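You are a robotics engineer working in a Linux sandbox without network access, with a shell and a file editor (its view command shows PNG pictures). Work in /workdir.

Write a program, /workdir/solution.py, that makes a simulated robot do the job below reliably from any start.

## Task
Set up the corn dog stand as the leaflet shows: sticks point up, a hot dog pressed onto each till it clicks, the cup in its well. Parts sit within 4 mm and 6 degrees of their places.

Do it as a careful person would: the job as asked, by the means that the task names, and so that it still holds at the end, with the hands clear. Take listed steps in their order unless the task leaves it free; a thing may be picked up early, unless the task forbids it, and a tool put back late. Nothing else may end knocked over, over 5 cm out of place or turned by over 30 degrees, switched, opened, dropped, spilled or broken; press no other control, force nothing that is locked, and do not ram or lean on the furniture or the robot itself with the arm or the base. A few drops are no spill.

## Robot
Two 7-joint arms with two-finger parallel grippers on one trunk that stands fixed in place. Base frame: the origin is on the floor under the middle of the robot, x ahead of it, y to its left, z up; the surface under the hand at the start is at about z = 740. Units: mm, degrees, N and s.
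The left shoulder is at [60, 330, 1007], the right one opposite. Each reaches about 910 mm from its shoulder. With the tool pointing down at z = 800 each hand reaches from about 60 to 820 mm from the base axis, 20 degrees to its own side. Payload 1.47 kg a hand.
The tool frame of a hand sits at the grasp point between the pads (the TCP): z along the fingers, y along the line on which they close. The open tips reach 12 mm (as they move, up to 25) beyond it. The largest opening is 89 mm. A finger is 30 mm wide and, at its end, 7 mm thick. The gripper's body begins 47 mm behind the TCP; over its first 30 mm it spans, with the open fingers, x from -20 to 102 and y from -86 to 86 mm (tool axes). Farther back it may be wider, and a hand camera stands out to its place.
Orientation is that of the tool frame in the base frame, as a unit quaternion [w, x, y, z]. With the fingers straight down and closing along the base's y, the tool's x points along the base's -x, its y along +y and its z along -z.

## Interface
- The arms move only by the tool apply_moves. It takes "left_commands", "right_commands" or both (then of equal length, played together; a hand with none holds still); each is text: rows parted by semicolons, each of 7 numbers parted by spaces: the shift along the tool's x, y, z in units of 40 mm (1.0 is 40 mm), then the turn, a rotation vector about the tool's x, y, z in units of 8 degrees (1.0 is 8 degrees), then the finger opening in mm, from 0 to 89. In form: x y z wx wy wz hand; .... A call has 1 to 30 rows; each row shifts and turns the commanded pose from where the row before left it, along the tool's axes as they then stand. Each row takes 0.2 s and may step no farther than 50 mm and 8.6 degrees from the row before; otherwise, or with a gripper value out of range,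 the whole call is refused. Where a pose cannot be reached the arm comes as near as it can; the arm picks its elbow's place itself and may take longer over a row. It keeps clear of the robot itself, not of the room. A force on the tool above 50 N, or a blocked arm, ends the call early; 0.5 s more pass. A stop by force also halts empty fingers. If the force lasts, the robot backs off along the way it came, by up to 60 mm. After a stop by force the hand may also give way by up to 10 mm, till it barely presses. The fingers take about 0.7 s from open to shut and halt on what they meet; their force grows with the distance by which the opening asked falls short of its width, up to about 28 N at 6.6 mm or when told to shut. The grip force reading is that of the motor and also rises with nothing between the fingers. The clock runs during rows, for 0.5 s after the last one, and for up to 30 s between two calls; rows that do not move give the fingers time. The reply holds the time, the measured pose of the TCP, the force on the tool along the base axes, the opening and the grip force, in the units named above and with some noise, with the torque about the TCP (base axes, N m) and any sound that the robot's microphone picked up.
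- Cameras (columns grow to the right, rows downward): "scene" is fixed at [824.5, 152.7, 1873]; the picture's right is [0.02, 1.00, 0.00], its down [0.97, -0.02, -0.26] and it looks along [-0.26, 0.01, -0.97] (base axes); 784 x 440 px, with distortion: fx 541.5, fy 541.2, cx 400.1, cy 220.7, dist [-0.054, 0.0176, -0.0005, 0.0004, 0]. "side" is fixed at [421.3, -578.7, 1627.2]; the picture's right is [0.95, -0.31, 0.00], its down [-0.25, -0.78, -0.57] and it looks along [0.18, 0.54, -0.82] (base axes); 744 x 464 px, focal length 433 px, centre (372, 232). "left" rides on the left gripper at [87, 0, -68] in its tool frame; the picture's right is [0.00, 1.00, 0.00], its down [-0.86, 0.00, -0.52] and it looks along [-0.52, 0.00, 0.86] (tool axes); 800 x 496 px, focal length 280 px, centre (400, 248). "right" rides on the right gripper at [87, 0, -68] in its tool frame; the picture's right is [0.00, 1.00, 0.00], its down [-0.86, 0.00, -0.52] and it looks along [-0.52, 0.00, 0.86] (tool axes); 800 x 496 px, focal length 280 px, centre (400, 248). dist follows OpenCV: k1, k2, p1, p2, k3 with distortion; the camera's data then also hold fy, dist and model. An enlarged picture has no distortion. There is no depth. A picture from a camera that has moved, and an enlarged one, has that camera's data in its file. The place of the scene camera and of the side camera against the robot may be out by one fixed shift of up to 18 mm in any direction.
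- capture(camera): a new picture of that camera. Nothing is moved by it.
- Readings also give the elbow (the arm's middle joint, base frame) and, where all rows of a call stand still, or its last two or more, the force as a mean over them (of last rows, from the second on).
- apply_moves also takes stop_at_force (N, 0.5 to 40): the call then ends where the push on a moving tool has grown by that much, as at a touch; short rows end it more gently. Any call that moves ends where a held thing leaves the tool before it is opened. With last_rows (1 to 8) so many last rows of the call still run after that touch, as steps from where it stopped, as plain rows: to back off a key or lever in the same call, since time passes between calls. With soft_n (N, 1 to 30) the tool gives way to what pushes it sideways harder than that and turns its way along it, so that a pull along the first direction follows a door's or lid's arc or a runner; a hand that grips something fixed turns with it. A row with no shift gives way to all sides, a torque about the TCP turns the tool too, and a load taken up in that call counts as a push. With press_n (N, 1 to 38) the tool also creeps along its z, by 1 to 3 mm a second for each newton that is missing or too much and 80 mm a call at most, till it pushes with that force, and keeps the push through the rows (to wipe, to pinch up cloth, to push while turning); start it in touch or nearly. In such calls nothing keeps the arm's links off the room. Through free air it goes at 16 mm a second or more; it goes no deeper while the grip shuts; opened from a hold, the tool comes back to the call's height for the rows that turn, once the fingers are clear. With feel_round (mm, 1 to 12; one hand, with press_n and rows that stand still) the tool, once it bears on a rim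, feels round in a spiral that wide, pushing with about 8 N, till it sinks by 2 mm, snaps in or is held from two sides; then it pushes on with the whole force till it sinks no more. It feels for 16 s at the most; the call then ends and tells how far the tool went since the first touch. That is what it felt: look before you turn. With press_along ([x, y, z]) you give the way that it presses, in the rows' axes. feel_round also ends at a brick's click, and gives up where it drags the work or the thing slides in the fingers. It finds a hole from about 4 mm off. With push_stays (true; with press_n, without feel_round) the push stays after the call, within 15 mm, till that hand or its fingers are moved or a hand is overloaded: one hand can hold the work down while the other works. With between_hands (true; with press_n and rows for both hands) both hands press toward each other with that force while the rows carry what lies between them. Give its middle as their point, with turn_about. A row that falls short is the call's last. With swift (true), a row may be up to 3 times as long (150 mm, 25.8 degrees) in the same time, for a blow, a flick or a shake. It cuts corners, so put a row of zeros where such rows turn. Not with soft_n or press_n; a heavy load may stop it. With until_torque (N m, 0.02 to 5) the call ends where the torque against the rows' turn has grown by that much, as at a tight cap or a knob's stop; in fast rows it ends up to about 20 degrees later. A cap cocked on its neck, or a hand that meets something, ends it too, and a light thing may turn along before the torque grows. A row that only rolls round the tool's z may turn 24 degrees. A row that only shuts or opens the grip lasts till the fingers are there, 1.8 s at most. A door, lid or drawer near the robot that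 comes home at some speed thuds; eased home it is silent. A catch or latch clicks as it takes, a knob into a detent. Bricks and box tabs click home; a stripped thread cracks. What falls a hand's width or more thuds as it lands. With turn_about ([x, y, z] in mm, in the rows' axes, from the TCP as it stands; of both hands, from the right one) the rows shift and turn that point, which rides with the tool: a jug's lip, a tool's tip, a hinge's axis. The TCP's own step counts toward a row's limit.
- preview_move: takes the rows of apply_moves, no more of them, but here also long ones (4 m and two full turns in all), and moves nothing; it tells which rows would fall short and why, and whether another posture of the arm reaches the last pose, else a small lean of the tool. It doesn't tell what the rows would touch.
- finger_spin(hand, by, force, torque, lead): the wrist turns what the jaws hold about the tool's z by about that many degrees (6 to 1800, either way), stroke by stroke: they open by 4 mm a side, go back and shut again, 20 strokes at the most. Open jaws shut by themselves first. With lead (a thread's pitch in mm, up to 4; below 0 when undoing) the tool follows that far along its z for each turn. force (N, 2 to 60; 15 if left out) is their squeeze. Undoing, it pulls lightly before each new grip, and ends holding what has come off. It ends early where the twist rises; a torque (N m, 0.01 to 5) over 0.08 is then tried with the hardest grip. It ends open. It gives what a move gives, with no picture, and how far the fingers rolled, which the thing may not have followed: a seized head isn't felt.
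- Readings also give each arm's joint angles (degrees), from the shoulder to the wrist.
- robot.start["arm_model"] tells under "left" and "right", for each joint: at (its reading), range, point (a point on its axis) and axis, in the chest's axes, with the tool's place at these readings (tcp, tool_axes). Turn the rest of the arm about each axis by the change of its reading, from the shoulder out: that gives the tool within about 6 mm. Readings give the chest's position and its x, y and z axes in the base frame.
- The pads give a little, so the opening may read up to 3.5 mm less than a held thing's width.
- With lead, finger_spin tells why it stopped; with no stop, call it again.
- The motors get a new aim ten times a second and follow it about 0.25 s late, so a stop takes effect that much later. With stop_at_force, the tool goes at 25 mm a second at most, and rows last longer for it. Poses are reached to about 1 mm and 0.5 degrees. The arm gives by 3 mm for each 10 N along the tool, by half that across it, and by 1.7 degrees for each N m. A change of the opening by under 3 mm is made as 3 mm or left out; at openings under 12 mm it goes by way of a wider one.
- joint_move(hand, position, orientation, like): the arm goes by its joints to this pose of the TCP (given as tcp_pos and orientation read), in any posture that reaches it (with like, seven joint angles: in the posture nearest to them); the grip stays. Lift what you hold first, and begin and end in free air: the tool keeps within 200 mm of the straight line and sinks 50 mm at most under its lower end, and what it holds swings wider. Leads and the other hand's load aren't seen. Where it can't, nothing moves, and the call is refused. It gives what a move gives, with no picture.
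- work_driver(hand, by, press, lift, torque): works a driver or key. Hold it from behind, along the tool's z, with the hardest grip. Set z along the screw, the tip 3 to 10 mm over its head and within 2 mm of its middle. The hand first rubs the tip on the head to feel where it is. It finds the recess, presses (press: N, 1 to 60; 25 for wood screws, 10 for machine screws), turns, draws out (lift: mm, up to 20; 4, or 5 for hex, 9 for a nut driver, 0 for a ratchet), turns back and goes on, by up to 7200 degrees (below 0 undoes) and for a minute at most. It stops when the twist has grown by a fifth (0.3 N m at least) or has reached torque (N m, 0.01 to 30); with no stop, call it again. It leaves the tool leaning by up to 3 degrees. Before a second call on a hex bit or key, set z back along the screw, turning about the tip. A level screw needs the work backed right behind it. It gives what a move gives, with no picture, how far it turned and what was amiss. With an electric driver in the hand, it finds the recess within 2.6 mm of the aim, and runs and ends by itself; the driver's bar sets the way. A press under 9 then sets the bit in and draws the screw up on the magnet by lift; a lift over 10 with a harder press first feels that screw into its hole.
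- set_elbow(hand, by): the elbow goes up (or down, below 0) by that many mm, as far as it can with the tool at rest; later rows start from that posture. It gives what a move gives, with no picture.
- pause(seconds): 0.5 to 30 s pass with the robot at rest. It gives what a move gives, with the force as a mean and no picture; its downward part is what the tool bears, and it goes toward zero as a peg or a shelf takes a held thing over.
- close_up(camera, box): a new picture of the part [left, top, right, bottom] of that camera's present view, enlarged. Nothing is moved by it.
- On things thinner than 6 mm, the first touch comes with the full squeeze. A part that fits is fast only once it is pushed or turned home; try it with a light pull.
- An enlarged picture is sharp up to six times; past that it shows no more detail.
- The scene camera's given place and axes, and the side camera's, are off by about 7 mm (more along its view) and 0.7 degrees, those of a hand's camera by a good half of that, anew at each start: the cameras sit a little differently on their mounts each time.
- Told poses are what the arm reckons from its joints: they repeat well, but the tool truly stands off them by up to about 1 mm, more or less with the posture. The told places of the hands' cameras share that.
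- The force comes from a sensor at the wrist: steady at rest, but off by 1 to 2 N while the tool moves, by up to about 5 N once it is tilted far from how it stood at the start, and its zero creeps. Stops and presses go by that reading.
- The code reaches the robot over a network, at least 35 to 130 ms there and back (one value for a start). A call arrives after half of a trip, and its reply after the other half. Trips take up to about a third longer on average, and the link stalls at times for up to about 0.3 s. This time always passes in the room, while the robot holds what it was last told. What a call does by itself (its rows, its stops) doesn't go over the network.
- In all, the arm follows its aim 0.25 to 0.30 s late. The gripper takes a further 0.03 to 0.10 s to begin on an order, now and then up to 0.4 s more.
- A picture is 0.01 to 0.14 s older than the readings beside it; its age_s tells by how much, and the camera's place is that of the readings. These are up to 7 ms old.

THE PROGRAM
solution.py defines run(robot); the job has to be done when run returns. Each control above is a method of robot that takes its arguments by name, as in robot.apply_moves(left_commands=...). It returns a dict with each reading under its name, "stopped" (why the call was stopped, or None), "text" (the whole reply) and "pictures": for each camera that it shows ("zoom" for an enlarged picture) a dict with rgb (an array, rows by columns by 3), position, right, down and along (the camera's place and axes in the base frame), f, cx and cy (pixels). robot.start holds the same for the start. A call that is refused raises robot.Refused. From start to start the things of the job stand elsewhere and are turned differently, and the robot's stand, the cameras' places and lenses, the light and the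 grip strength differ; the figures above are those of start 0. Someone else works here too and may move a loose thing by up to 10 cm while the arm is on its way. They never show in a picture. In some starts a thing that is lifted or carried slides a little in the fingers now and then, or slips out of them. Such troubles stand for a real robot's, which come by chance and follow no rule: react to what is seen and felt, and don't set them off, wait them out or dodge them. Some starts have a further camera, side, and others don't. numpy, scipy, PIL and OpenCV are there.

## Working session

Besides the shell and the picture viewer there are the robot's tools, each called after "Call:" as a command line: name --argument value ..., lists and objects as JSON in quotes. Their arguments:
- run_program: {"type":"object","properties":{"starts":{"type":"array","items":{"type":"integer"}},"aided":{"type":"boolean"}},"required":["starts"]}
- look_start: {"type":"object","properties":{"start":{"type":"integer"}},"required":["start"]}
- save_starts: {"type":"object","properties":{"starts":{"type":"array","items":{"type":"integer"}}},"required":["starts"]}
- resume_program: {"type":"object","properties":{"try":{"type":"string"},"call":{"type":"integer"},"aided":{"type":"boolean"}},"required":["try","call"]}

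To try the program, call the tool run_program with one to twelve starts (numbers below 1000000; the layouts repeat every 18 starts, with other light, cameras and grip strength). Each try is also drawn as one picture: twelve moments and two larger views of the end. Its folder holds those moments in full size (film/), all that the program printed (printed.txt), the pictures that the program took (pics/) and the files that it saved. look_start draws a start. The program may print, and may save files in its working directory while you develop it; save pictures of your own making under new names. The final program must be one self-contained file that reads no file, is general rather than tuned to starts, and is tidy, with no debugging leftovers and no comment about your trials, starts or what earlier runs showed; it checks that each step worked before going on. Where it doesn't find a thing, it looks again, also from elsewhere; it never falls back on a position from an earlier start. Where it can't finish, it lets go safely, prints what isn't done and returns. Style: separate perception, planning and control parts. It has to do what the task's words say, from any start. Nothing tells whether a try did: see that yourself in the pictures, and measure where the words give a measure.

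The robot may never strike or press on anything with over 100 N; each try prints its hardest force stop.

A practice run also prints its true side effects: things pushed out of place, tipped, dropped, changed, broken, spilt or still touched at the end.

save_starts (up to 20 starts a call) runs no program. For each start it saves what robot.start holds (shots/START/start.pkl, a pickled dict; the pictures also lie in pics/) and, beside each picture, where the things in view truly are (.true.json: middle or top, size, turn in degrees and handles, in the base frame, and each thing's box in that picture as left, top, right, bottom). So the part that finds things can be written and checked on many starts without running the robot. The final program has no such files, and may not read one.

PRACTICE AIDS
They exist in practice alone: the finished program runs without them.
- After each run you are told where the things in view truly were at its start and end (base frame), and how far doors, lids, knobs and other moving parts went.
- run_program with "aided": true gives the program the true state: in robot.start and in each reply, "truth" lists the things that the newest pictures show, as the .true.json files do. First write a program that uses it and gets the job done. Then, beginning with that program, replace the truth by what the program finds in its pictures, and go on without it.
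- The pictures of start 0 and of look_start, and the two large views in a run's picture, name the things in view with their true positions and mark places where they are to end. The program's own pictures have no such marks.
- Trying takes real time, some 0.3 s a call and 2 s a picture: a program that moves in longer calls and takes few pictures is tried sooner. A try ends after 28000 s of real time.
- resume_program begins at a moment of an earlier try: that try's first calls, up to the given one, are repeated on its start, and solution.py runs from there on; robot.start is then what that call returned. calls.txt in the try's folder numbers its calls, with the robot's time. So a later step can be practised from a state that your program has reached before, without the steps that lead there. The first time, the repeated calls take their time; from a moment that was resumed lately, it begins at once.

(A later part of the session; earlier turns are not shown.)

```bash
cd /workdir && wc -l src/*.py && grep -n "DBG" src/*.py && cat src/b_see2.py
```

```text
   284 src/a_head.py
   279 src/b_see.py
   197 src/b_see2.py
   245 src/b_see3.py
   197 src/c_plan.py
   448 src/d_plan2.py
   127 src/e_control.py
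   379 src/f_job.py
   325 src/g_job2.py
  2481 total
src/b_see2.py:123:    globals()['DBG']=(round(peaks[0][0],2),merit)
src/b_see2.py:147:    globals()['DBG']=(round(score,2),)
src/b_see2.py:164:    globals()['DBG']=(round(score,2),)


# ---- finding things anywhere on the table, by their colours and shapes ----------------

# Middle and half range of brightness, red against green, and blue against both, all as
# logarithms and taken against the table's own.
WOOD = ((0.60, -0.08, -0.07), (0.42, 0.19, 0.19))
PALE_WOOD = ((0.70, -0.14, 0.02), (0.50, 0.19, 0.25))
BLUE = ((0.10, -0.60, 0.85), (0.70, 0.38, 0.45))
WHITE = ((0.70, -0.19, 0.25), (0.58, 0.16, 0.17))
RED = ((-0.15, 0.48, -0.45), (0.70, 0.28, 0.40))
GREY = ((0.00, -0.22, 0.30), (1.40, 0.15, 0.20))

CELL = 2.0
TABLE_GRID = np.stack(np.meshgrid(np.arange(260.0, 1060.0, CELL), np.arange(-660.0, 660.0, CELL),
                                  indexing="ij"), -1)


def at_height(places, z):
    return np.concatenate([places, np.full_like(places[..., :1], z)], -1)


def tints_of(rgb):
    red, green, blue = cv2.split(np.log(rgb + np.float32(8.0)))
    return cv2.merge([(red + green + blue) / 3, red - green, blue - (red + green) / 2])


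def unclipped(rgb, tint):
    """The picture, with what its overexposed channels would read if the pixel had this tint."""
    brightness, red, blue = tint
    expected = np.exp(np.float32([red / 2, -red / 2, blue]))
    clipped, scales = rgb > 249.0, (rgb + np.float32(8.0)) / expected
    scale = np.where(clipped, 0.0, scales).sum(2) / np.maximum((~clipped).sum(2), 1)
    if tint[2] > 0.0:      # only what is white is ever overexposed in all of them
        scale = np.where(clipped.all(2), scales.max(2), scale)
    return np.where(clipped, np.maximum(rgb, scale[..., None] * expected - 8.0), rgb).astype(np.float32)


def likeness(view, colour, table_z):
    """For each pixel, how well it has this colour: 0 to 1."""
    rgb = cv2.GaussianBlur(view.rgb, (0, 0), 0.6)
    table = at_height(TABLE_GRID[70:280:4, 100:-100:4].reshape(-1, 2), table_z)
    table = table[view.sees(table)]
    table_rgb = sample(rgb, view.project(table)) if len(table) else rgb.reshape(-1, 3)
    tint = np.median(tints_of(table_rgb[None])[0], 0) + np.float32(colour[0])
    off = ((tints_of(unclipped(rgb, tint)) - tint) / np.float32(colour[1])) ** 2
    return np.exp(-(off * off).sum(2))


def standing_out(view, width):
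    """For each pixel, how plainly it belongs to something narrower than so many pixels: 0 to 1."""
    ground = cv2.medianBlur(view.rgb.astype(np.uint8), 2 * int(np.clip(1.5 * width, 3, 30)) + 1)
    off = (tints_of(cv2.GaussianBlur(view.rgb, (0, 0), 0.8)) - tints_of(ground)) / np.float32([0.16, 0.045, 0.09])
    return 1.0 - np.exp(-(off * off).sum(2))


def rod_likeness(view, kind, table_z):
    """For each pixel, how much it looks like a stick, which may lie on wood, or like a hot dog: 0 to 1."""
    if kind is HOT_DOG:
        return likeness(view, RED, table_z)
    width = 2 * kind.radius * view.focal[0] / max(view.pose.p[2] - table_z - 20.0, 50.0)
    return likeness(view, PALE_WOOD, table_z) * standing_out(view, width)


class TopView:
    """A picture of one value per pixel, laid onto a level plane over the table."""

    BORDER = 150        # cells; templates reach no farther

    def __init__(self, view, image, z, unseen=0.0):
        laid = sample((image - np.float32(unseen)) * view.open, view.project(at_height(TABLE_GRID, z)))
        self.cells = np.pad(laid, self.BORDER) + np.float32(unseen)

    def mean(self, template, yaw=0.0):
        """For each place, the mean value at the template's points, with it laid there at this yaw."""
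        rows, columns = TABLE_GRID.shape[:2]
        offsets = np.rint(template @ turn(UP * yaw)[:2, :2].T / CELL).astype(int) + self.BORDER
        total = np.zeros((rows, columns), np.float32)
        for i, j in offsets:
            total += self.cells[i:i + rows, j:j + columns]
        return total / len(offsets)


def lattice(xs, ys):
    return np.array([(x, y) for x in xs for y in ys], float)


def frame_points(length, width, along=8, across=3):
    """Points round a rectangle."""
    x, y = length / 2, width / 2
    return np.vstack([lattice(np.linspace(-x, x, along), (-y, y)),
                      lattice((-x, x), np.linspace(-y, y, across + 2)[1:-1])])


def best_places(score_at, yaws, count=1, footprint=(60.0, 60.0)):
    """The highest peaks of score_at(yaw) over places and yaws, as (score, x, y, yaw), best first."""
    best = np.full(TABLE_GRID.shape[:2], -np.inf, np.float32)
    best_yaw = np.zeros_like(best)
    for yaw in yaws:
        score = score_at(yaw)
        best_yaw[score > best] = yaw
        best = np.maximum(best, score)
    peaks = []
    for _ in range(count):
        cell = np.unravel_index(best.argmax(), best.shape)
        peaks.append((float(best[cell]), *TABLE_GRID[cell], float(best_yaw[cell])))
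        offsets = (TABLE_GRID - TABLE_GRID[cell]) @ turn(UP * best_yaw[cell])[:2, :2]
        best[(np.abs(offsets) < footprint).all(2)] = -np.inf
    return peaks


def find_block(view, table_z):
    """The block's pose, or None."""
    length, width, height = BLOCK_SIZE
    z = table_z + height
    wood = TopView(view, likeness(view, WOOD, table_z), z, 0.5)
    inside, outside = frame_points(length - 14, width - 14), frame_points(length + 50, width + 50)
    peaks = best_places(lambda yaw: wood.mean(inside, yaw) - wood.mean(outside, yaw),
                        np.radians(np.arange(0, 180, 3)), 2, (length / 2, width / 2))
    found = [settle_block(view, flat_pose(x, y, z, yaw + way))
             for score, x, y, yaw in peaks if score > 0.25 for way in (0.0, np.pi)]
    merit, block = max(found, key=lambda pair: pair[0], default=(0, None))
    globals()['DBG']=(round(peaks[0][0],2),merit)
    return block if merit > 60 else None


def settle_block(view, guess):
    """How well the block's edges are seen near this guess, and its pose; shadows may mislead the guess lengthways."""
    def outline_of(values, _):
        return block_outline(slid(guess, values), view.pose.p, [])

    square = fit_outline([view], outline_of, [0.1, 8, 0.1, 0.05], (8, 4)).values
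    slides = [square + [along, 0.0, 0.0, 0.0] for along in np.arange(-140.0, 141.0, 5.0)]
    fit = fit_outline([view], outline_of, [50, 8, 12, 0.05], (6, 3, 2), *likeliest([view], outline_of, slides, 1, 5.0))
    return fit.merit(), slid(guess, fit.values * [1, 1, 0, 1])


def find_tray(view, tray, table_z):
    """The tray's pose, or None."""
    colours = {STICK_REST: (BLUE,), RIBBED_BOARD: (WHITE, RED)}[tray]
    own = TopView(view, sum(likeness(view, colour, table_z) for colour in colours).clip(0, 1),
                  table_z + tray.plate, 0.5)
    inside = frame_points(tray.length - 12, tray.width - 12, 12, 4)
    outside = frame_points(tray.length + 36, tray.width + 36, 12, 4)
    (score, x, y, yaw), = best_places(lambda yaw: own.mean(inside, yaw) - own.mean(outside, yaw),
                                      np.radians(np.arange(0, 180, 3)))
    globals()['DBG']=(round(score,2),)
    return flat_pose(x, y, table_z, yaw) if score > 0.5 else None


def find_leaflet(view, table_z):
    """The leaflet's pose, or None. It faces the robot and leans away from it."""
    white = likeness(view, WHITE, table_z)
    strips = []
    for share, sign in ((-0.07, -1), (0.06, 1), (0.5, 1), (0.94, 1), (1.07, -1)):
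        x, y = share * LEAFLET_DEPTH, LEAFLET_WIDTH / 2
        layer = TopView(view, white, table_z + share * LEAFLET_HEIGHT, 0.5)
        strips.append((layer, lattice([x], np.linspace(12 - y, y - 12, 8)), sign / (2.5 + sign / 2)))
        if sign > 0:
            strips += [(layer, lattice([x], (12 - y, y - 12)), 0.2), (layer, lattice([x], (-y - 14, y + 14)), -0.2)]
    (score, x, y, yaw), = best_places(
        lambda yaw: sum(weight * layer.mean(points, yaw) for layer, points, weight in strips),
        np.radians(np.arange(-45, 46, 3)))
    globals()['DBG']=(round(score,2),)
    return flat_pose(x, y, table_z, yaw) if score > 0.6 else None


def find_rods(view, kind, table_z, z, count=9):
    """Sticks or hot dogs that lie at about this height, as (score, part); either end may be the foot."""
    top = TopView(view, rod_likeness(view, kind, table_z), z)
    half, flank = kind.length / 2, kind.radius + 5.0
    stretches = [np.linspace(6 - half, -4, 7), np.linspace(4, half - 6, 7)]
    beyond = np.array([-14.0, -7.0, 7.0, 14.0]) + [-half, -half, half, half]
    core = (-0.6 * kind.radius, 0.6 * kind.radius) if kind is HOT_DOG else (0.0,)

    def ridge(xs, yaw):
        flanks = [top.mean(lattice(xs, [y]), yaw) for y in (-flank, flank)]
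        return top.mean(lattice(xs, core), yaw) - np.maximum(*flanks)

    def score_at(yaw):
        return np.minimum(*(ridge(xs, yaw) for xs in stretches)) - 0.6 * ridge(beyond, yaw).clip(0)

    peaks = best_places(score_at, np.radians(np.arange(0, 180, 2)), count, (half, kind.radius + 7.0))
    return [(score, Part(kind, np.array([x, y, z]) - half * heading(yaw), heading(yaw)))
            for score, x, y, yaw in peaks if score > 0.15]


def find_cups(view, table_z, count=3):
    """Where the standing cup may be, as (score, part): its mouth is a disc of plain grey."""
    grey = likeness(view, GREY, table_z)
    dark_grey = grey * (1 - likeness(view, WHITE, table_z))
    plain, dark = (TopView(view, image, table_z + CUP.length) for image in (grey, dark_grey))
    disc = np.vstack([radius * circle(count) for radius, count in ((8, 4), (17, 10), (25, 16))])
    score = (0.5 * plain.mean(disc) + 0.5 * dark.mean(25 * circle(24))
             - 0.7 * dark.mean(37 * circle(24)) - 0.3 * plain.mean(37 * circle(24)))
    return [(score, Part(CUP, np.array([x, y, table_z]), UP))
            for score, x, y, _ in best_places(lambda _: score, [0.0], count, (40.0, 40.0)) if score > 0.25]
```

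```bash
cd /workdir && cat src/f_job.py
```

```text
# ======================================================================================
# The job
# ======================================================================================

PARKED = np.radians([-42.4, -14.7, -3.1, 115.0, -0.8, 79.5, 134.9])    # either arm, out at its own side
HAND_FOR = {STICK: "left", HOT_DOG: "right", CUP: "right"}
TRIES = 6
TAPS = [(0.0, 0.0), (1.6, 0.0), (-1.6, 0.0), (0.0, 1.4), (0.0, -1.4), (3.4, 0.0), (-3.4, 0.0)]   # ahead, aside


class Unfinished(Exception):
    """The job can't be brought to its end."""


def oblique(direction, tilt):
    """The way down, tilted by so many degrees toward this level direction."""
    return np.sin(np.radians(tilt)) * unit(level(direction)) - np.cos(np.radians(tilt)) * UP


def looking(ways, weight=6.0, upright=None):
    """A cost for a camera that looks none of these ways, or shows the upright direction across its picture."""
    def cost_of(camera):
        askew = 0.0 if upright is None else 1.5 * (camera.R[:, 0] @ upright) ** 2
        return weight * min(angle_between(camera.R[:, 2], way) for way in ways) ** 2 + askew

    return cost_of


def same_rod(rod, other):
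    offset = rod.middle - other.middle
    return (np.linalg.norm(np.cross(offset, other.axis)) < 14.0 and np.linalg.norm(offset) < 60.0
            and abs(rod.axis @ other.axis) > 0.97)


def aligned(seen, known):
    """The seen pose of an oblong thing, turned end for end if that is nearer to its known pose."""
    return slid(seen, [0.0, 0.0, 0.0, np.pi]) if known and seen.R[:, 0] @ known.R[:, 0] < 0 else seen


def is_elsewhere(seen, known):
    """Does a rough look show a thing away from where it was known to be?"""
    return not known or np.linalg.norm(seen.p - known.p) > 16.0 or turn_between(aligned(seen, known).R, known.R) > 0.1


class Workplace:
    """The robot at its table: gets about, and finds out where things are."""

    def __init__(self, robot):
        self.arms = Arms(robot)
        self.cameras = Cameras(robot, self.arms)
        self.scene = Scene(doubt=150.0)
        self.planner = Planner(self.scene, self.arms.models, self.arms.posture)
        self.loads = {}            # hand -> the part in it, in its tool frame
        self.examined = {"stand"}  # what is known from close by: "block", "stand", the kinds of loose parts
        self.pressed = set()       # the places of the hot dogs that are pressed home

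    # ---- getting about ------------------------------------------------------------

    def travel(self, hand, posture, pose=None):
        """Bring the arm to the posture through free air; out of a tight place and into one it goes straight."""
        arms, outfit = self.arms, (self.arms.width(hand), self.loads.get(hand))
        if way_out := self.planner.way_out(hand, arms.pose(hand), arms.posture(hand), *outfit):
            arms.move(hand, way_out.poses[0], stop_at=5.0)
        way_in = pose and self.planner.way_out(hand, pose, posture, *outfit)
        try:
            self.follow_path(hand, *((way_in.posture, way_in.poses[0]) if way_in else (posture, pose)))
        except NoWay as no_way:
            if np.abs(no_way.posture - PARKED).max() > 0.3:
                self.planner.shun(hand, no_way.posture)
            raise
        if way_in and not arms.move(hand, pose, stop_at=5.0):
            arms.move(hand, way_in.poses[0])
            raise Setback(f"the {hand} hand met something on its way")

    def follow_path(self, hand, posture, pose):
        """Go by the joints to the posture; an empty hand may go by way of its parking place."""
        def path_to(goal):
            return self.planner.path(hand, goal, self.arms.width(hand), self.loads.get(hand))

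        path = path_to(posture)
        if path is None and hand not in self.loads:
            for step in path_to(PARKED) or []:
                self.arms.swing(hand, step)
            path = path_to(posture)
        if path is None:
            raise NoWay(hand, posture)
        for step in path[:-1]:
            self.arms.swing(hand, step)
        self.arms.swing(hand, path[-1], pose)

    def begin(self, hand, plan):
        """Bring the hand to the start of the stroke that plan gives, planning anew if there is no way there."""
        for _ in range(3):
            stroke = plan()
            with contextlib.suppress(NoWay):
                if stroke:
                    self.travel(hand, stroke.posture, stroke.poses[0])
                return stroke
        return None

    def park(self, *hands):
        for hand in hands:
            parked = self.arms.models[hand].pose(PARKED)
            if hand not in self.loads and np.linalg.norm(self.arms.pose(hand).p - parked.p) > 15.0:
                self.travel(hand, PARKED)

    def face(self, hand, target, distance, cost_of):
        """Turn the camera of this empty hand on the target; False if there is nowhere to look from."""
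        self.park(other_hand(hand))
        mount = self.cameras.mounts[hand]
        stroke = self.begin(hand, lambda: self.planner.viewpoint(hand, mount, target, distance, cost_of))
        self.arms.fingers(hand, 89.0 if stroke else self.arms.opening[hand])
        return stroke is not None

    def look_at(self, hand, target, distance, cost_of):
        if not self.face(hand, target, distance, cost_of):
            raise Setback(f"the {hand} hand has nowhere to look from")
        return self.cameras.look(hand)

    def nearest_hand(self, place, usual):
        far_over = place[1] * (1.0 if usual == "left" else -1.0) < -120.0
        return other_hand(usual) if far_over and other_hand(usual) in self.cameras.calibrated else usual

    def among_parts(self, view, but=None):
        """The view, with the known parts hiding what lies behind them."""
        return view.among([part for part in self.scene.parts() if part is not but]
                          + [load.moved(self.arms.pose(hand)) for hand, load in self.loads.items()])

    # ---- the whole table ----------------------------------------------------------

    def overviews(self):
        """Views of the table: by the fixed cameras, then by each hand from several places."""
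        for camera in self.cameras.fixed:
            self.park(*HANDS)
            yield self.cameras.look(camera)
        for hand, side in zip(HANDS, (1.0, -1.0)):
            for x, y in ((600.0, 100.0), (520.0, 380.0), (780.0, 300.0)):
                if self.face(hand, np.array([x, side * y, self.scene.table_z]), 420.0, looking([-UP], 3.0)):
                    yield self.cameras.look(hand)

    def survey(self):
        """Find the leaflet, the block, the trays and the cup, and note what has been moved."""
        scene, missing = self.scene, {"leaflet", "block", STICK_REST, RIBBED_BOARD}
        for view in self.overviews():
            if "leaflet" in missing and (leaflet := find_leaflet(view, scene.table_z)):
                scene.leaflet = leaflet
                missing.remove("leaflet")
            if scene.leaflet:
                view = view.without(leaflet_solid(scene.leaflet, 5.0))
            if "block" in missing and (block := find_block(view, scene.table_z)):
                missing.remove("block")
                if is_elsewhere(block, scene.block):
                    scene.move_block(aligned(block, scene.block))
                    self.examined.discard("block")
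            for kind, tray in TRAY_OF.items():
                if tray in missing and (pose := find_tray(view, tray, scene.table_z)):
                    missing.remove(tray)
                    if is_elsewhere(pose, scene.trays.get(tray)):
                        scene.move_tray(tray, aligned(pose, scene.trays.get(tray)))
                        self.examined.discard(kind)
            if not missing:
                return self.spot_cup(view)
        raise Unfinished("not all of the leaflet, the block and the two trays can be found")

    def likely_cups(self, view):
        scene = self.scene
        return [cup for score, cup in find_cups(view, scene.table_z, 5)
                if score > 0.4 and not scene.on_block(cup.foot) and not scene.tray_under(cup.foot)]

    def spot_cup(self, view):
        cups, known = self.likely_cups(view), self.scene.loose_of(CUP)
        if cups and self.scene.vacant(CUP) and not any(a.distance_to(b) < 16.0 for a in cups for b in known):
            self.scene.set_loose(CUP, cups[:1])
            self.examined.discard(CUP)

    def get_bearings(self):
        """Survey the table, calibrate the cameras on the block, and measure the parts from close by."""
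        self.survey()
        self.scene.doubt = min(self.scene.doubt, 35.0)
        for hand, kinds in (("right", (HOT_DOG, CUP)), ("left", (STICK,))):
            if hand not in self.cameras.calibrated:
                self.calibrate(hand)
            self.examine(*kinds)
        self.park(*HANDS)
        for name in self.cameras.fixed:
            view = self.cameras.look(name)
            if block := find_block(view, self.scene.table_z):
                self.cameras.fixed[name] = calibrate_fixed_camera(view, block, self.scene)
        self.survey()
        self.scene.doubt = 0.0

    def calibrate(self, hand):
        """Find how the camera truly sits on the hand, and the block with it."""
        scene, told, views = self.scene, self.cameras.mounts[hand], []

        def sameness(camera):
            alike = sum(np.exp(-(turn_between(camera.R, view.pose.R) / 1.1) ** 2) for view in views)
            return 4.0 * alike + 4.0 * (1.0 + camera.R[2, 2])

        for _ in range(4):
            views.append(self.look_at(hand, scene.block.p, 260.0, sameness))
        rough_mount, support = calibrate_on_fingers(views, told, self.arms.width(hand))
        if support < 0.6:
            raise Setback(f"the {hand} camera doesn't show its fingers")
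        views = [view.posed(view.pose @ told.inverse() @ rough_mount) for view in views]
        rough = find_block(views[0], scene.table_z) or scene.block
        mount, block, support = max((calibrate_on_block(views, rough_mount, slid(rough, [0.0, 0.0, 0.0, yaw]), 10.0)
                                     for yaw in (0.0, np.pi)), key=lambda result: result[2])
        if abs(block.p[2] - rough.p[2]) < 5.0:      # the table's height as known is better than as measured
            mount, block, support = calibrate_on_block(views, rough_mount, aligned(rough, block), 0.02)
        if support < 0.75:
            raise Setback("the block isn't seen alike from all sides")
        scene.table_z = block.p[2] - BLOCK_SIZE[2]
        scene.move_block(block)
        self.examined.add("block")
        self.cameras.mounts[hand] = mount
        self.cameras.calibrated.add(hand)

    # ---- things from close by -----------------------------------------------------

    def examine(self, *things):
        """Measure the block, the stand or the loose parts of a kind from close by, unless that is done already."""
        ways = {"block": self.examine_block, "stand": self.examine_stand, CUP: self.examine_cup,
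                STICK: lambda: self.examine_rods(STICK), HOT_DOG: lambda: self.examine_rods(HOT_DOG)}
        for thing in things:
            if thing not in self.examined:
                ways[thing]()
                self.examined.add(thing)

    def examine_block(self):
        scene = self.scene
        view = self.look_at(self.nearest_hand(scene.block.p, "right"), scene.block.p, 330.0,
                            looking([-UP], 3.0, scene.block.R[:, 1]))
        scene.move_block(aligned(find_block(view, scene.table_z) or scene.block, scene.block))
        self.locate_block(view)

    def block_in(self, view):
        """Where this view shows the block, close to where it is thought to be; None if it isn't there."""
        scene = self.scene
        guess = scene.block.shifted((scene.table_z + BLOCK_SIZE[2] - scene.block.p[2]) * UP)
        block, support = measure_block(self.among_parts(view), guess, scene.vacant(STICK))
        return block if support > 0.55 else None

    def locate_block(self, view):
        """Put the block where the arm that took this view reckons it, so that its small errors cancel."""
        block = self.block_in(view)
        if block is None:
            self.examined.discard("block")
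            raise Setback("the block isn't where it was")
        self.scene.move_block(block)

    def tied_to_block(self, view):
        """The view, posed so that it shows the block just where it is thought to be."""
        block = self.block_in(view)
        return view.posed(self.scene.block @ block.inverse() @ view.pose) if block else view

    def examine_stand(self):
        """Look at the stand from two sides: note how its parts lean, and which of them aren't there."""
        self.examine("block")
        scene = self.scene
        along, across = scene.block.R[:, 0], scene.block.R[:, 1]
        views = [self.look_at(self.nearest_hand(scene.block.p, "right"), scene.block.p + 90.0 * UP, 300.0,
                              looking([oblique(way * (across + skew * along), 55) for way in (1, -1)]))
                 for skew in (0.7, -0.7)]
        self.locate_block(views[-1])
        views = [self.tied_to_block(view) for view in views]
        for kind, number in list(scene.stand):
            if kind is STICK and (HOT_DOG, number) in scene.stand:
                continue
            if found := self.measure_placed(kind, number, views):
                scene.stand[kind, number] = found
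            elif (kind, number) in self.pressed:
                print("A hot dog that has clicked can't be made out on its stick.")
            else:
                del scene.stand[kind, number]
                self.examined.discard(kind)

    def measure_placed(self, kind, number, views):
        """The part that these views show in this place of the stand, or None."""
        scene, goal = self.scene, self.scene.goal(kind, number)
        views = [self.among_parts(view, but=scene.stand.get((kind, number))) for view in views]
        if kind is CUP:
            return measure_cup(views, goal, 5.0, floor=scene.block.p[2] + 1.0)
        return measure_standing(views, goal, scene.block)

    def examine_cup(self):
        def guesses():
            yield from self.scene.loose_of(CUP)
            for view in self.overviews():
                yield from self.likely_cups(view.without(leaflet_solid(self.scene.leaflet, -15.0)))

        for guess in guesses():
            view = self.look_at(self.nearest_hand(guess.foot, "right"), guess.head, 200.0, looking([-UP], 3.0))
            for near in [cup for cup in self.likely_cups(view) if cup.distance_to(guess) < 130.0] + [guess]:
                if cup := measure_cup([view], near, 10.0):
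                    return self.scene.set_loose(CUP, [cup])
        raise Unfinished("the cup can't be found standing on the table")

    def examine_rods(self, kind):
        scene = self.scene
        found, strays = self.rods_on_tray(kind)
        further = (guess for view in self.overviews() for guess in self.likely_rods(view, kind, 0.25))
        guesses = itertools.chain(strays, further)
        while len(found) < len(scene.vacant(kind)) and (guess := next(guesses, None)):
            if not any(same_rod(guess, known) for known in found):
                rod = self.stray_rod(guess, found)
                if rod and not any(same_rod(rod, known) for known in found):
                    found.append(rod)
        scene.set_loose(kind, found)

    def likely_rods(self, view, kind, least):
        """What looks like a lying rod in this view, each put at the height at which it would rest."""
        scene, rods = self.scene, []
        standing = [part_solid(part, 4.0) for part in scene.stand.values()]
        view = view.without(leaflet_solid(scene.leaflet, 10.0), *standing)
        for score, rod in find_rods(view, kind, scene.table_z, scene.table_z + 18.0):
            rim_of_board = (kind is STICK and scene.tray_under(rod.middle) is RIBBED_BOARD
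                            and np.abs(rod.axis @ scene.trays[RIBBED_BOARD].R).max() > 0.995)
            if score > least and not rim_of_board:
                ray = rod.middle - view.pose.p
                rise = scene.resting_height(kind, rod.middle) - rod.middle[2]
                rods.append(Part(kind, rod.foot + ray * rise / ray[2], rod.axis))
        return rods

    def rods_on_tray(self, kind):
        """Measure the tray: the rods that lie in its notches, and what looks like others near by."""
        scene, tray = self.scene, TRAY_OF[kind]
        known = scene.trays[tray]
        hand = self.nearest_hand(known.p, HAND_FOR[kind])
        top = self.look_at(hand, known.p, 240.0, looking([-UP], upright=known.R[:, 1]))
        rough = find_tray(top.without(leaflet_solid(scene.leaflet, 10.0)), tray, scene.table_z)
        if rough is None:
            raise Setback(f"the tray with the {kind.name}s isn't where it was")
        scene.move_tray(tray, aligned(rough, known))
        guesses = sorted(self.likely_rods(top, kind, 0.3), key=lambda rod: np.linalg.norm(rod.middle - rough.p))
        bare = top.without(*(part_solid(guess, 5.0) for guess in guesses))
        scene.move_tray(tray, centred_on(measure_tray(bare, tray, scene.trays[tray]), guesses))
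        views, rods, strays = [top], [], []
        for guess in guesses:
            rod = scene.in_notch(guess) and (measure_lying(top, guess, 20.0)
                                             or measure_lying(top, guess.reversed(), 20.0))
            if not rod:
                strays.append(guess)
            elif not any(same_rod(rod, other) for other in rods):
                rods.append(self.with_foot_first(hand, rod, views))
        return rods, strays

    def stray_rod(self, guess, known):
        """A rod other than the known ones that lies near this guess; None if there is none."""
        scene, kind = self.scene, guess.kind
        hand = self.nearest_hand(guess.middle, HAND_FOR[kind])
        top = self.look_at(hand, guess.middle, 240.0, looking([-UP], upright=np.cross(UP, guess.axis)))
        near = [rod for rod in self.likely_rods(top, kind, 0.25)
                if np.linalg.norm(level(rod.middle - guess.middle)) < 110.0
                and not any(same_rod(rod, other) for other in known)]
        if not near:
            return None
        views, solids = [top], [part_solid(part, 2.0) for part in [*known, *scene.stand.values()]]
        sides = [oblique(turn(UP * yaw) @ near[0].axis, 45) for yaw in np.radians([55, 125, 235, 305])]
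        for _ in range(2):
            views.append(self.look_at(hand, near[0].middle, 220.0, looking(sides, 12.0)))
            if rod := measure_stray([top.without(*solids), views[-1].without(*solids)], near[0], scene.table_z):
                rod = self.with_foot_first(hand, scene.laid_to_rest(rod, top.pose.p), views)
                return scene.laid_to_rest(rod, top.pose.p)
            sides = sorted(sides, key=lambda way: way @ views[-1].pose.R[:, 2])[:3]
        return None

    def with_foot_first(self, hand, rod, views):
        """The rod with its blunt or bored end as the foot; adds views to the list till that end is plain."""
        evidence = sum(foot_evidence(view, rod) for view in views)
        for way in (1, -1):
            if abs(evidence) < 1.0:
                tilt, distance = (15, 170.0) if rod.kind is STICK else (58, 240.0)
                views.append(self.look_at(hand, rod.middle, distance, looking([oblique(way * rod.axis, tilt)], 20.0)))
                evidence += foot_evidence(views[-1], rod)
        rod = rod if evidence > 0 else rod.reversed()
        return measure_lying(views[0], rod, 12.0) or rod
```

```bash
cd /workdir && cat src/a_head.py; cat dev/ed.py dev/log.py dev/brief.sh build.sh
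```

```text
"""Set up the corn dog stand: six sticks into the block, a hot dog onto each, the cup into its well.

Units are mm, N and radians unless a name says otherwise; places are in the robot's base frame.
The file has five parts: geometry, perception, planning, control and the job itself.
"""
import contextlib
import copy
import enum
import itertools
from dataclasses import dataclass, field, replace

import cv2
import numpy as np
from scipy import ndimage
from scipy.optimize import least_squares
from scipy.spatial.transform import Rotation

# ======================================================================================
# Geometry: the parts' dimensions and small helpers
# ======================================================================================

UP = np.array([0.0, 0.0, 1.0])
HANDS = ("left", "right")
NOMINAL_TABLE_Z = 740.0
ARM_ERROR = 0.8       # how far a hand may truly stand off its reading, along each axis

BLOCK_SIZE = (360.0, 100.0, 36.0)
HOLES = range(6)
HOLE_OFFSETS = -155.0 + 46.0 * np.array(HOLES)  # along the block, from its middle toward the well
HOLE_RADIUS, HOLE_DEPTH, CHAMFER = 3.5, 30.0, 2.0
HOT_DOG_RISE = 56.5                           # of a hot dog's foot over the block, once it has clicked
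WELL_OFFSET, WELL_RADIUS, WELL_DEPTH = 137.0, 29.6, 24.0


@dataclass(frozen=True)
class Kind:
    """A kind of round part."""
    name: str
    radius: float
    length: float
    opening: float        # finger opening for taking it and for letting it go
    profile: tuple        # (distance from the foot, radius) along its outside

    def radius_at(self, distances):
        return np.interp(distances, *np.array(self.profile).T)


STICK = Kind("stick", 2.9, 150.0, 20.0, ((0, 2.6), (0.6, 2.9), (138, 2.9), (150, 0.8)))
HOT_DOG = Kind("hot dog", 10.8, 125.0, 30.0,
               ((0, 5.5), (0.4, 6.9), (1.6, 8.2), (3.5, 9.3), (5.9, 10.1), (8.7, 10.65), (11.8, 10.8),
                (114, 10.8), (116.8, 10.5), (119.5, 9.4), (121.8, 7.7), (123.5, 5.4), (124.6, 2.8), (125, 0)))
CUP = Kind("cup", 29.0, 130.0, 67.0, ((0, 29), (130, 29)))
CUP_MOUTH = 28.0                              # its inner radius
PLACES = {STICK: HOLES, HOT_DOG: HOLES, CUP: range(1)}      # the numbers of each kind's places in the stand


@dataclass(frozen=True)
class Tray:
    """A plate with two notched rails across which six parts lie."""
    length: float
    width: float
    plate: float          # thickness of the plate
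    rail_offset: float    # from the middle line to the middle of a rail
    rail_floor: float     # height of the rails
    rail_top: float       # height of the pegs on them
    part_height: float    # height of the axis of a part in its notches


STICK_REST = Tray(260.0, 110.0, 6.0, 42.0, 18.0, 22.0, 21.0)
RIBBED_BOARD = Tray(270.0, 140.0, 6.0, 38.0, 9.5, 21.0, 20.3)
TRAY_OF = {STICK: STICK_REST, HOT_DOG: RIBBED_BOARD}
RAIL_WIDTH = 10.0
NOTCH_OFFSETS = 43.0 * (np.arange(6) - 2.5)
LEAFLET_WIDTH, LEAFLET_DEPTH, LEAFLET_HEIGHT = 430.0, 160.0, 267.0
LEAFLET_SLANT = np.hypot(LEAFLET_DEPTH, LEAFLET_HEIGHT)


def other_hand(hand):
    return HANDS[hand == "left"]


def finger_reach(opening):
    """How far the fingertips stand beyond the TCP at the most; the fingers swing on links."""
    return np.sqrt(50.0 ** 2 - ((opening - 21.0) / 2) ** 2) - 25.0


def unit(vector):
    vector = np.asarray(vector, float)
    return vector / np.linalg.norm(vector, axis=-1, keepdims=True)


def heading(angle):
    return np.array([np.cos(angle), np.sin(angle), 0.0])


def bearing(vector):
    return float(np.arctan2(vector[1], vector[0]))


def turn(rotation_vector):
    return Rotation.from_rotvec(rotation_vector).as_matrix()


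def axes_from(z_axis, x_hint):
    """The rotation matrix with this z axis and its x axis nearest to the hint."""
    z = unit(z_axis)
    x = unit(np.asarray(x_hint, float) - z * np.dot(x_hint, z))
    return np.column_stack([x, np.cross(z, x), z])


def angle_between(a, b):
    return float(np.arccos(np.clip(np.dot(unit(a), unit(b)), -1.0, 1.0)))


def turn_between(axes, other):
    return float(np.arccos(np.clip((np.trace(axes.T @ other) - 1) / 2, -1.0, 1.0)))


def level(vector):
    return np.asarray(vector, float) * [1.0, 1.0, 0.0]


@dataclass(frozen=True, eq=False)
class Pose:
    """A frame: its origin and its axes as columns."""
    p: np.ndarray
    R: np.ndarray

    def to_base(self, points):
        return np.asarray(points, float) @ self.R.T + self.p

    def to_local(self, points):
        return (np.asarray(points, float) - self.p) @ self.R

    def shifted(self, shift):
        return Pose(self.p + shift, self.R)

    def __matmul__(self, other):
        return Pose(self.to_base(other.p), self.R @ other.R)

    def inverse(self):
        return Pose(-self.p @ self.R, self.R.T)


def flat_pose(x, y, z, yaw):
    return Pose(np.array([x, y, z], float), turn(UP * yaw))


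def lies_within(pose, size, point):
    return bool((np.abs(pose.to_local(point)[:2]) < np.array(size) / 2).all())


def leaflet_face(leaflet):
    """The middle of the leaflet's face: z up its slope, x toward its back."""
    slope = np.array([LEAFLET_DEPTH, 0.0, LEAFLET_HEIGHT])
    return leaflet @ Pose(slope / 2, axes_from(slope, [1, 0, 0]))


@dataclass(frozen=True, eq=False)
class Part:
    """A round part: its foot (the end that goes down) and the axis from there to its head."""
    kind: Kind
    foot: np.ndarray
    axis: np.ndarray
    girth: float = 1.0    # how thick it looks, against its kind; a squeezed hot dog is slimmer

    def at(self, distance):
        return self.foot + np.multiply.outer(distance, self.axis)

    @property
    def middle(self):
        return self.at(self.kind.length / 2)

    @property
    def head(self):
        return self.at(self.kind.length)

    def moved(self, pose):
        return Part(self.kind, pose.to_base(self.foot), pose.R @ self.axis, self.girth)

    def reversed(self):
        return Part(self.kind, self.head, -self.axis, self.girth)

    def gripped(self, tool):
        """The part as the closing fingers leave it: midway between the pads and along them."""
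        distance, across = (tool.p - self.foot) @ self.axis, tool.R[:, 1]
        grip = self.at(distance) - across * ((self.at(distance) - tool.p) @ across)
        axis = unit(self.axis - across * (self.axis @ across))
        return Part(self.kind, grip - distance * axis, axis, 0.94 if self.kind is HOT_DOG else 1.0)

    def motion_to(self, other):
        """The least motion that lays this part onto the other."""
        axes = Rotation.align_vectors([other.axis], [self.axis])[0].as_matrix()
        return Pose(other.middle - axes @ self.middle, axes)

    def distance_to(self, other):
        return float(max(np.linalg.norm(self.foot - other.foot), np.linalg.norm(self.head - other.head)))

    def hides(self, eye, points, margin=0.7):
        """Which of the points lie behind the part, seen from the eye."""
        start, rays = eye - self.foot, points - eye
        height, climbs = start @ self.axis, rays @ self.axis + 1e-9
        start, rays = start - height * self.axis, rays - np.outer(climbs, self.axis)
        a, b = (rays ** 2).sum(1) + 1e-9, rays @ start
        root = np.sqrt(np.maximum(b ** 2 - a * (start @ start - (self.kind.radius + margin) ** 2), 0.0))
        ends = (np.array([[-margin], [self.kind.length + margin]]) - height) / climbs
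        return (np.maximum((-b - root) / a, ends.min(0)).clip(0.0)
                < np.minimum((-b + root) / a, ends.max(0)).clip(None, 1.0))


@dataclass
class Scene:
    """What is known of the table."""
    table_z: float = NOMINAL_TABLE_Z
    block: Pose = None                             # middle of the top face, x toward the well
    trays: dict = field(default_factory=dict)      # Tray -> Pose on the table, x along the rails
    leaflet: Pose = None                           # middle of its front foot, x toward its back
    loose: list = field(default_factory=list)      # the parts that lie or stand about
    stand: dict = field(default_factory=dict)      # (kind, number of a place) -> the part that stands there
    doubt: float = 0.0                             # how far off all of these places may be

    def goal(self, kind, number):
        """Where a part is to end."""
        offset = WELL_OFFSET if kind is CUP else HOLE_OFFSETS[number]
        height = {STICK: -HOLE_DEPTH, HOT_DOG: HOT_DOG_RISE, CUP: -WELL_DEPTH}[kind]
        return Part(kind, self.block.to_base([offset, 0.0, height]), UP)

    def vacant(self, kind):
        return [number for number in PLACES[kind] if (kind, number) not in self.stand]

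    def loose_of(self, kind):
        return [part for part in self.loose if part.kind is kind]

    def set_loose(self, kind, parts):
        self.loose = [part for part in self.loose if part.kind is not kind] + parts

    def parts(self):
        return [*self.loose, *self.stand.values()]

    def on_block(self, point):
        return lies_within(self.block, BLOCK_SIZE[:2], point)

    def tray_under(self, point):
        for tray, pose in self.trays.items():
            if lies_within(pose, (tray.length, tray.width), point):
                return tray
        return None

    def resting_height(self, kind, point):
        """How high the axis of a part is likely to be that lies at this place."""
        tray = self.tray_under(point)
        if tray and tray is TRAY_OF.get(kind):
            return self.table_z + tray.part_height
        return self.table_z + kind.radius + (tray.rail_top if tray else BLOCK_SIZE[2] * self.on_block(point))

    def laid_to_rest(self, rod, eye):
        """A rod that seems to lie level on what is under it, put just there; it looks the same from the eye."""
        heights = [self.resting_height(rod.kind, rod.middle), self.table_z + rod.kind.radius]
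        heights += [heights[1] + tray.plate for tray in [self.tray_under(rod.middle)] if tray]
        height = min(heights, key=lambda height: abs(height - rod.middle[2] + 2.0))
        if abs(rod.middle[2] - height) > 7.0 or abs(rod.axis[2]) > 0.06:
            return rod
        foot, head = (end + (eye - end) * (height - end[2]) / (eye[2] - end[2]) for end in (rod.foot, rod.head))
        axis = unit(head - foot)
        return Part(rod.kind, (foot + head - rod.kind.length * axis) / 2, axis)

    def in_notch(self, part):
        if part.kind not in TRAY_OF:
            return False
        ends = self.trays[TRAY_OF[part.kind]].to_local([part.foot, part.head])
        return abs(ends[:, 1].mean()) < 30.0 and np.abs(ends[:, :1] - NOTCH_OFFSETS).max(0).min() < 9.0

    def move_block(self, pose):
        """Note that the block, with all that stands in it, is at this pose."""
        self.stand = {place: part.moved(pose @ self.block.inverse()) for place, part in self.stand.items()}
        self.block = pose

    def move_tray(self, tray, pose):
        """Note that the tray, with all that lies on it, is at this pose."""
        if tray in self.trays:
            motion = pose @ self.trays[tray].inverse()
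            self.loose = [part.moved(motion) if self.tray_under(part.middle) is tray else part
                          for part in self.loose]
        self.trays[tray] = pose
def sub(p,a,b,n=1):
    p='/workdir/src/'+p if '/' not in p else p
    s=open(p).read(); assert s.count(a)>=1,(p,a); open(p,'w').write(s.replace(a,b) if n==0 else s.replace(a,b,n))
def span(p,a,b,new):
    p='/workdir/src/'+p if '/' not in p else p
    s=open(p).read(); i=s.index(a); j=s.index(b,i); open(p,'w').write(s[:i]+new+s[j:])


# ---- development logging ----
import pickle as _pk, time as _tm, sys as _sys, traceback as _tb, builtins as _bi
np.set_printoptions(precision=1,suppress=True,linewidth=200)
_log=open('log.txt','w')
def _L(*a): _bi.print(*a,file=_log,flush=True)
def print(*a):
    _L(*a); _bi.print('%.0f'%(_rob.t if _rob else 0),*[str(x)[:110] for x in a])
class _Rob:
    def __init__(s,r): s.r=r; s.start=r.start; s.Refused=r.Refused; s.n=0; s.truth=r.start.get('truth'); s.calls=0; s.t=0
    def who(s):
        f=_sys._getframe(2); names=[]
        while f and len(names)<2:
            n=f.f_code.co_name
            if n not in ('_rows','move','move_to_height','look','swing','look_at','follow_path','_tr','_tk','_sv','face','begin','note','<genexpr>','<listcomp>','w','persist','_mv'): names.append(n)
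            f=f.f_back
        return names
    def show(s,rep,h,tag):
        s.calls+=1; s.t=rep['time']
        _L('  %3d %6.1f %-22s'%(s.calls,rep['time'],tag),h[0],np.array(rep[h+'_tcp_pos']),'F',np.array(rep.get(h+'_mean force',rep[h+'_force'])),'w',rep[h+'_width'],rep[h+'_grasp_force'],('STOP '+rep['stopped'][15:17] if 'by as much as was asked' in rep['stopped'] else 'ODDSTOP '+rep['stopped'][:150]) if rep['stopped'] else '',rep.get('heard',''))
        return rep
    def apply_moves(s,**k): return s.show(s.r.apply_moves(**k),'left' if 'left_commands' in k else 'right','<'.join(s.who()))
    def joint_move(s,**k):
        try: return s.show(s.r.joint_move(**k),k['hand'],'J '+'<'.join(s.who()))
        except s.r.Refused as e: _L('  REFUSED',e); raise
    def capture(s,camera):
        rep=s.r.capture(camera=camera); s.calls+=1; s.n+=1; name='%03d_%s'%(s.n,s.who()[0]); pic=dict(rep['pictures'][camera]); rgb=pic.pop('rgb'); j=s.job
        s.truth=rep.get('truth'); _L('  %3d        PIC'%s.calls,name,camera)
        def plain(x):
            if isinstance(x,Pose): return ('Pose',x.p,x.R)
            if isinstance(x,Part): return ('Part',x.kind.name,x.foot,x.axis,x.girth)
            if isinstance(x,dict): return {(k.length if isinstance(k,Tray) else (k[0].name,k[1]) if isinstance(k,tuple) else k):plain(v) for k,v in x.items()}
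            if isinstance(x,list): return [plain(v) for v in x]
            return x
        _pk.dump(dict(pic=pic,camera=camera,last={k:v for k,v in {**j.arms.readings,**rep}.items() if k!='pictures'},truth=s.truth,scene=plain(vars(j.scene)),loads=plain(j.loads),mounts=plain(j.cameras.mounts),fixed=plain(j.cameras.fixed),calibrated=set(j.cameras.calibrated)),open(name+'.pkl','wb')); cv2.imwrite(name+'.png',rgb[...,::-1])
        return rep
_rob=None
def _true(p):
    if not _rob or not _rob.truth: return ''
    c=[t for t in _rob.truth if p.kind.name in t['name']]
    if not c: return 'no truth'
    t=min(c,key=lambda t:np.linalg.norm(t['centre']-p.middle)); return 'err %s tilt %s'%(p.middle-t['centre'],t['tilt'])
def _fmt(x):
    if isinstance(x,Part): return '%s mid %s ax %s g%.2f %s'%(x.kind.name,x.middle,np.round(x.axis*57.3),x.girth,_true(x))
    if isinstance(x,Pose): return '%s %.1f'%(x.p,np.degrees(bearing(x.R[:,0])))
    if isinstance(x,Fit): return 'fit'
    if isinstance(x,tuple): return ' | '.join(map(_fmt,x))
    if isinstance(x,float): return '%.2f'%x
    return str(x)
_last={}
_fit=PartFitter.fit
def _pf(self,*a,**k):
    r=_fit(self,*a,**k); f=r[1]; S=f.seen; M=f.matched
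    _last['fit']=' '.join('%d/%d'%(M[:,w].sum(),S[:,w].sum()) for w in (SIDES,slice(74,85),slice(85,96),MOUTH))+' v%s'%(f.values*[1,1,1,57,57,100]); return r
PartFitter.fit=_pf
def _wrap(name):
    f=globals()[name]
    def w(*a,**k):
        _last['fit']=''; t=_tm.process_time(); r=f(*a,**k); t=_tm.process_time()-t; _L('        .',name,_fmt(r),_last['fit'],'(%.1fs)'%t if t>1.5 else ''); return r
    globals()[name]=w
for _n in 'find_block find_tray find_leaflet calibrate_on_fingers calibrate_on_block calibrate_fixed_camera measure_block measure_tray check_in_hand measure_in_hand measure_lying measure_standing measure_cup measure_stray foot_evidence'.split(): _wrap(_n)
_init=Job.__init__
def _ji(self,robot): robot.job=self; _init(self,robot)
Job.__init__=_ji
_take=Job.take
def _tk(self,hand,part,stroke):
    _L('== TAKE',part.kind.name,hand,part.middle,'cost %.1f'%stroke.cost,'lean %.0f'%np.degrees(lean_of(stroke.load)),'foot',stroke.load.foot); return _take(self,hand,part,stroke)
Job.take=_tk
_shove=Job.shove
def _sv(self,hand,rod,stroke):
    print('SHOVE',rod.kind.name,hand,rod.middle,stroke.poses[2].p-stroke.poses[1].p,stroke.poses[1].R[:,2]*100); return _shove(self,hand,rod,stroke)
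Job.shove=_sv
_es=Workplace.examine_stand
def _es2(self):
    _es(self); sc=self.scene
    print('stand',np.array([np.linalg.norm(level(p.middle-sc.goal(k,n).middle)) for (k,n),p in sorted(sc.stand.items(),key=lambda i:i[0][1]) if k is HOT_DOG]),len(sc.stand))
Workplace.examine_stand=_es2
_run=run
def run(robot):
    global _rob
    _rob=_Rob(robot)
    try: _run(_rob)
    except Exception: print('CRASH'); _L(_tb.format_exc()); _bi.print(_tb.format_exc()[-400:])
#!/bin/sh
# the notable lines of a run
grep -n "Setback\|SHOVE\|DROP\|CRASH\|None\|False\|measure_in_hand\|measure_stray\|Not fin\|set up\|thud\|fingers<let_go.*put_aside\|Error\|ODDSTOP\|^stand\|press_home" runs/$1*/log.txt | cut -c1-190 | sed 's/runs\///; s/\/log.txt//; s/  */ /g'
#!/bin/sh
cd /workdir; cat src/*.py > solution.py; for f in "$@"; do cat $f >> solution.py; done; python -c "import ast;ast.parse(open('solution.py').read())"; wc -l solution.py
```

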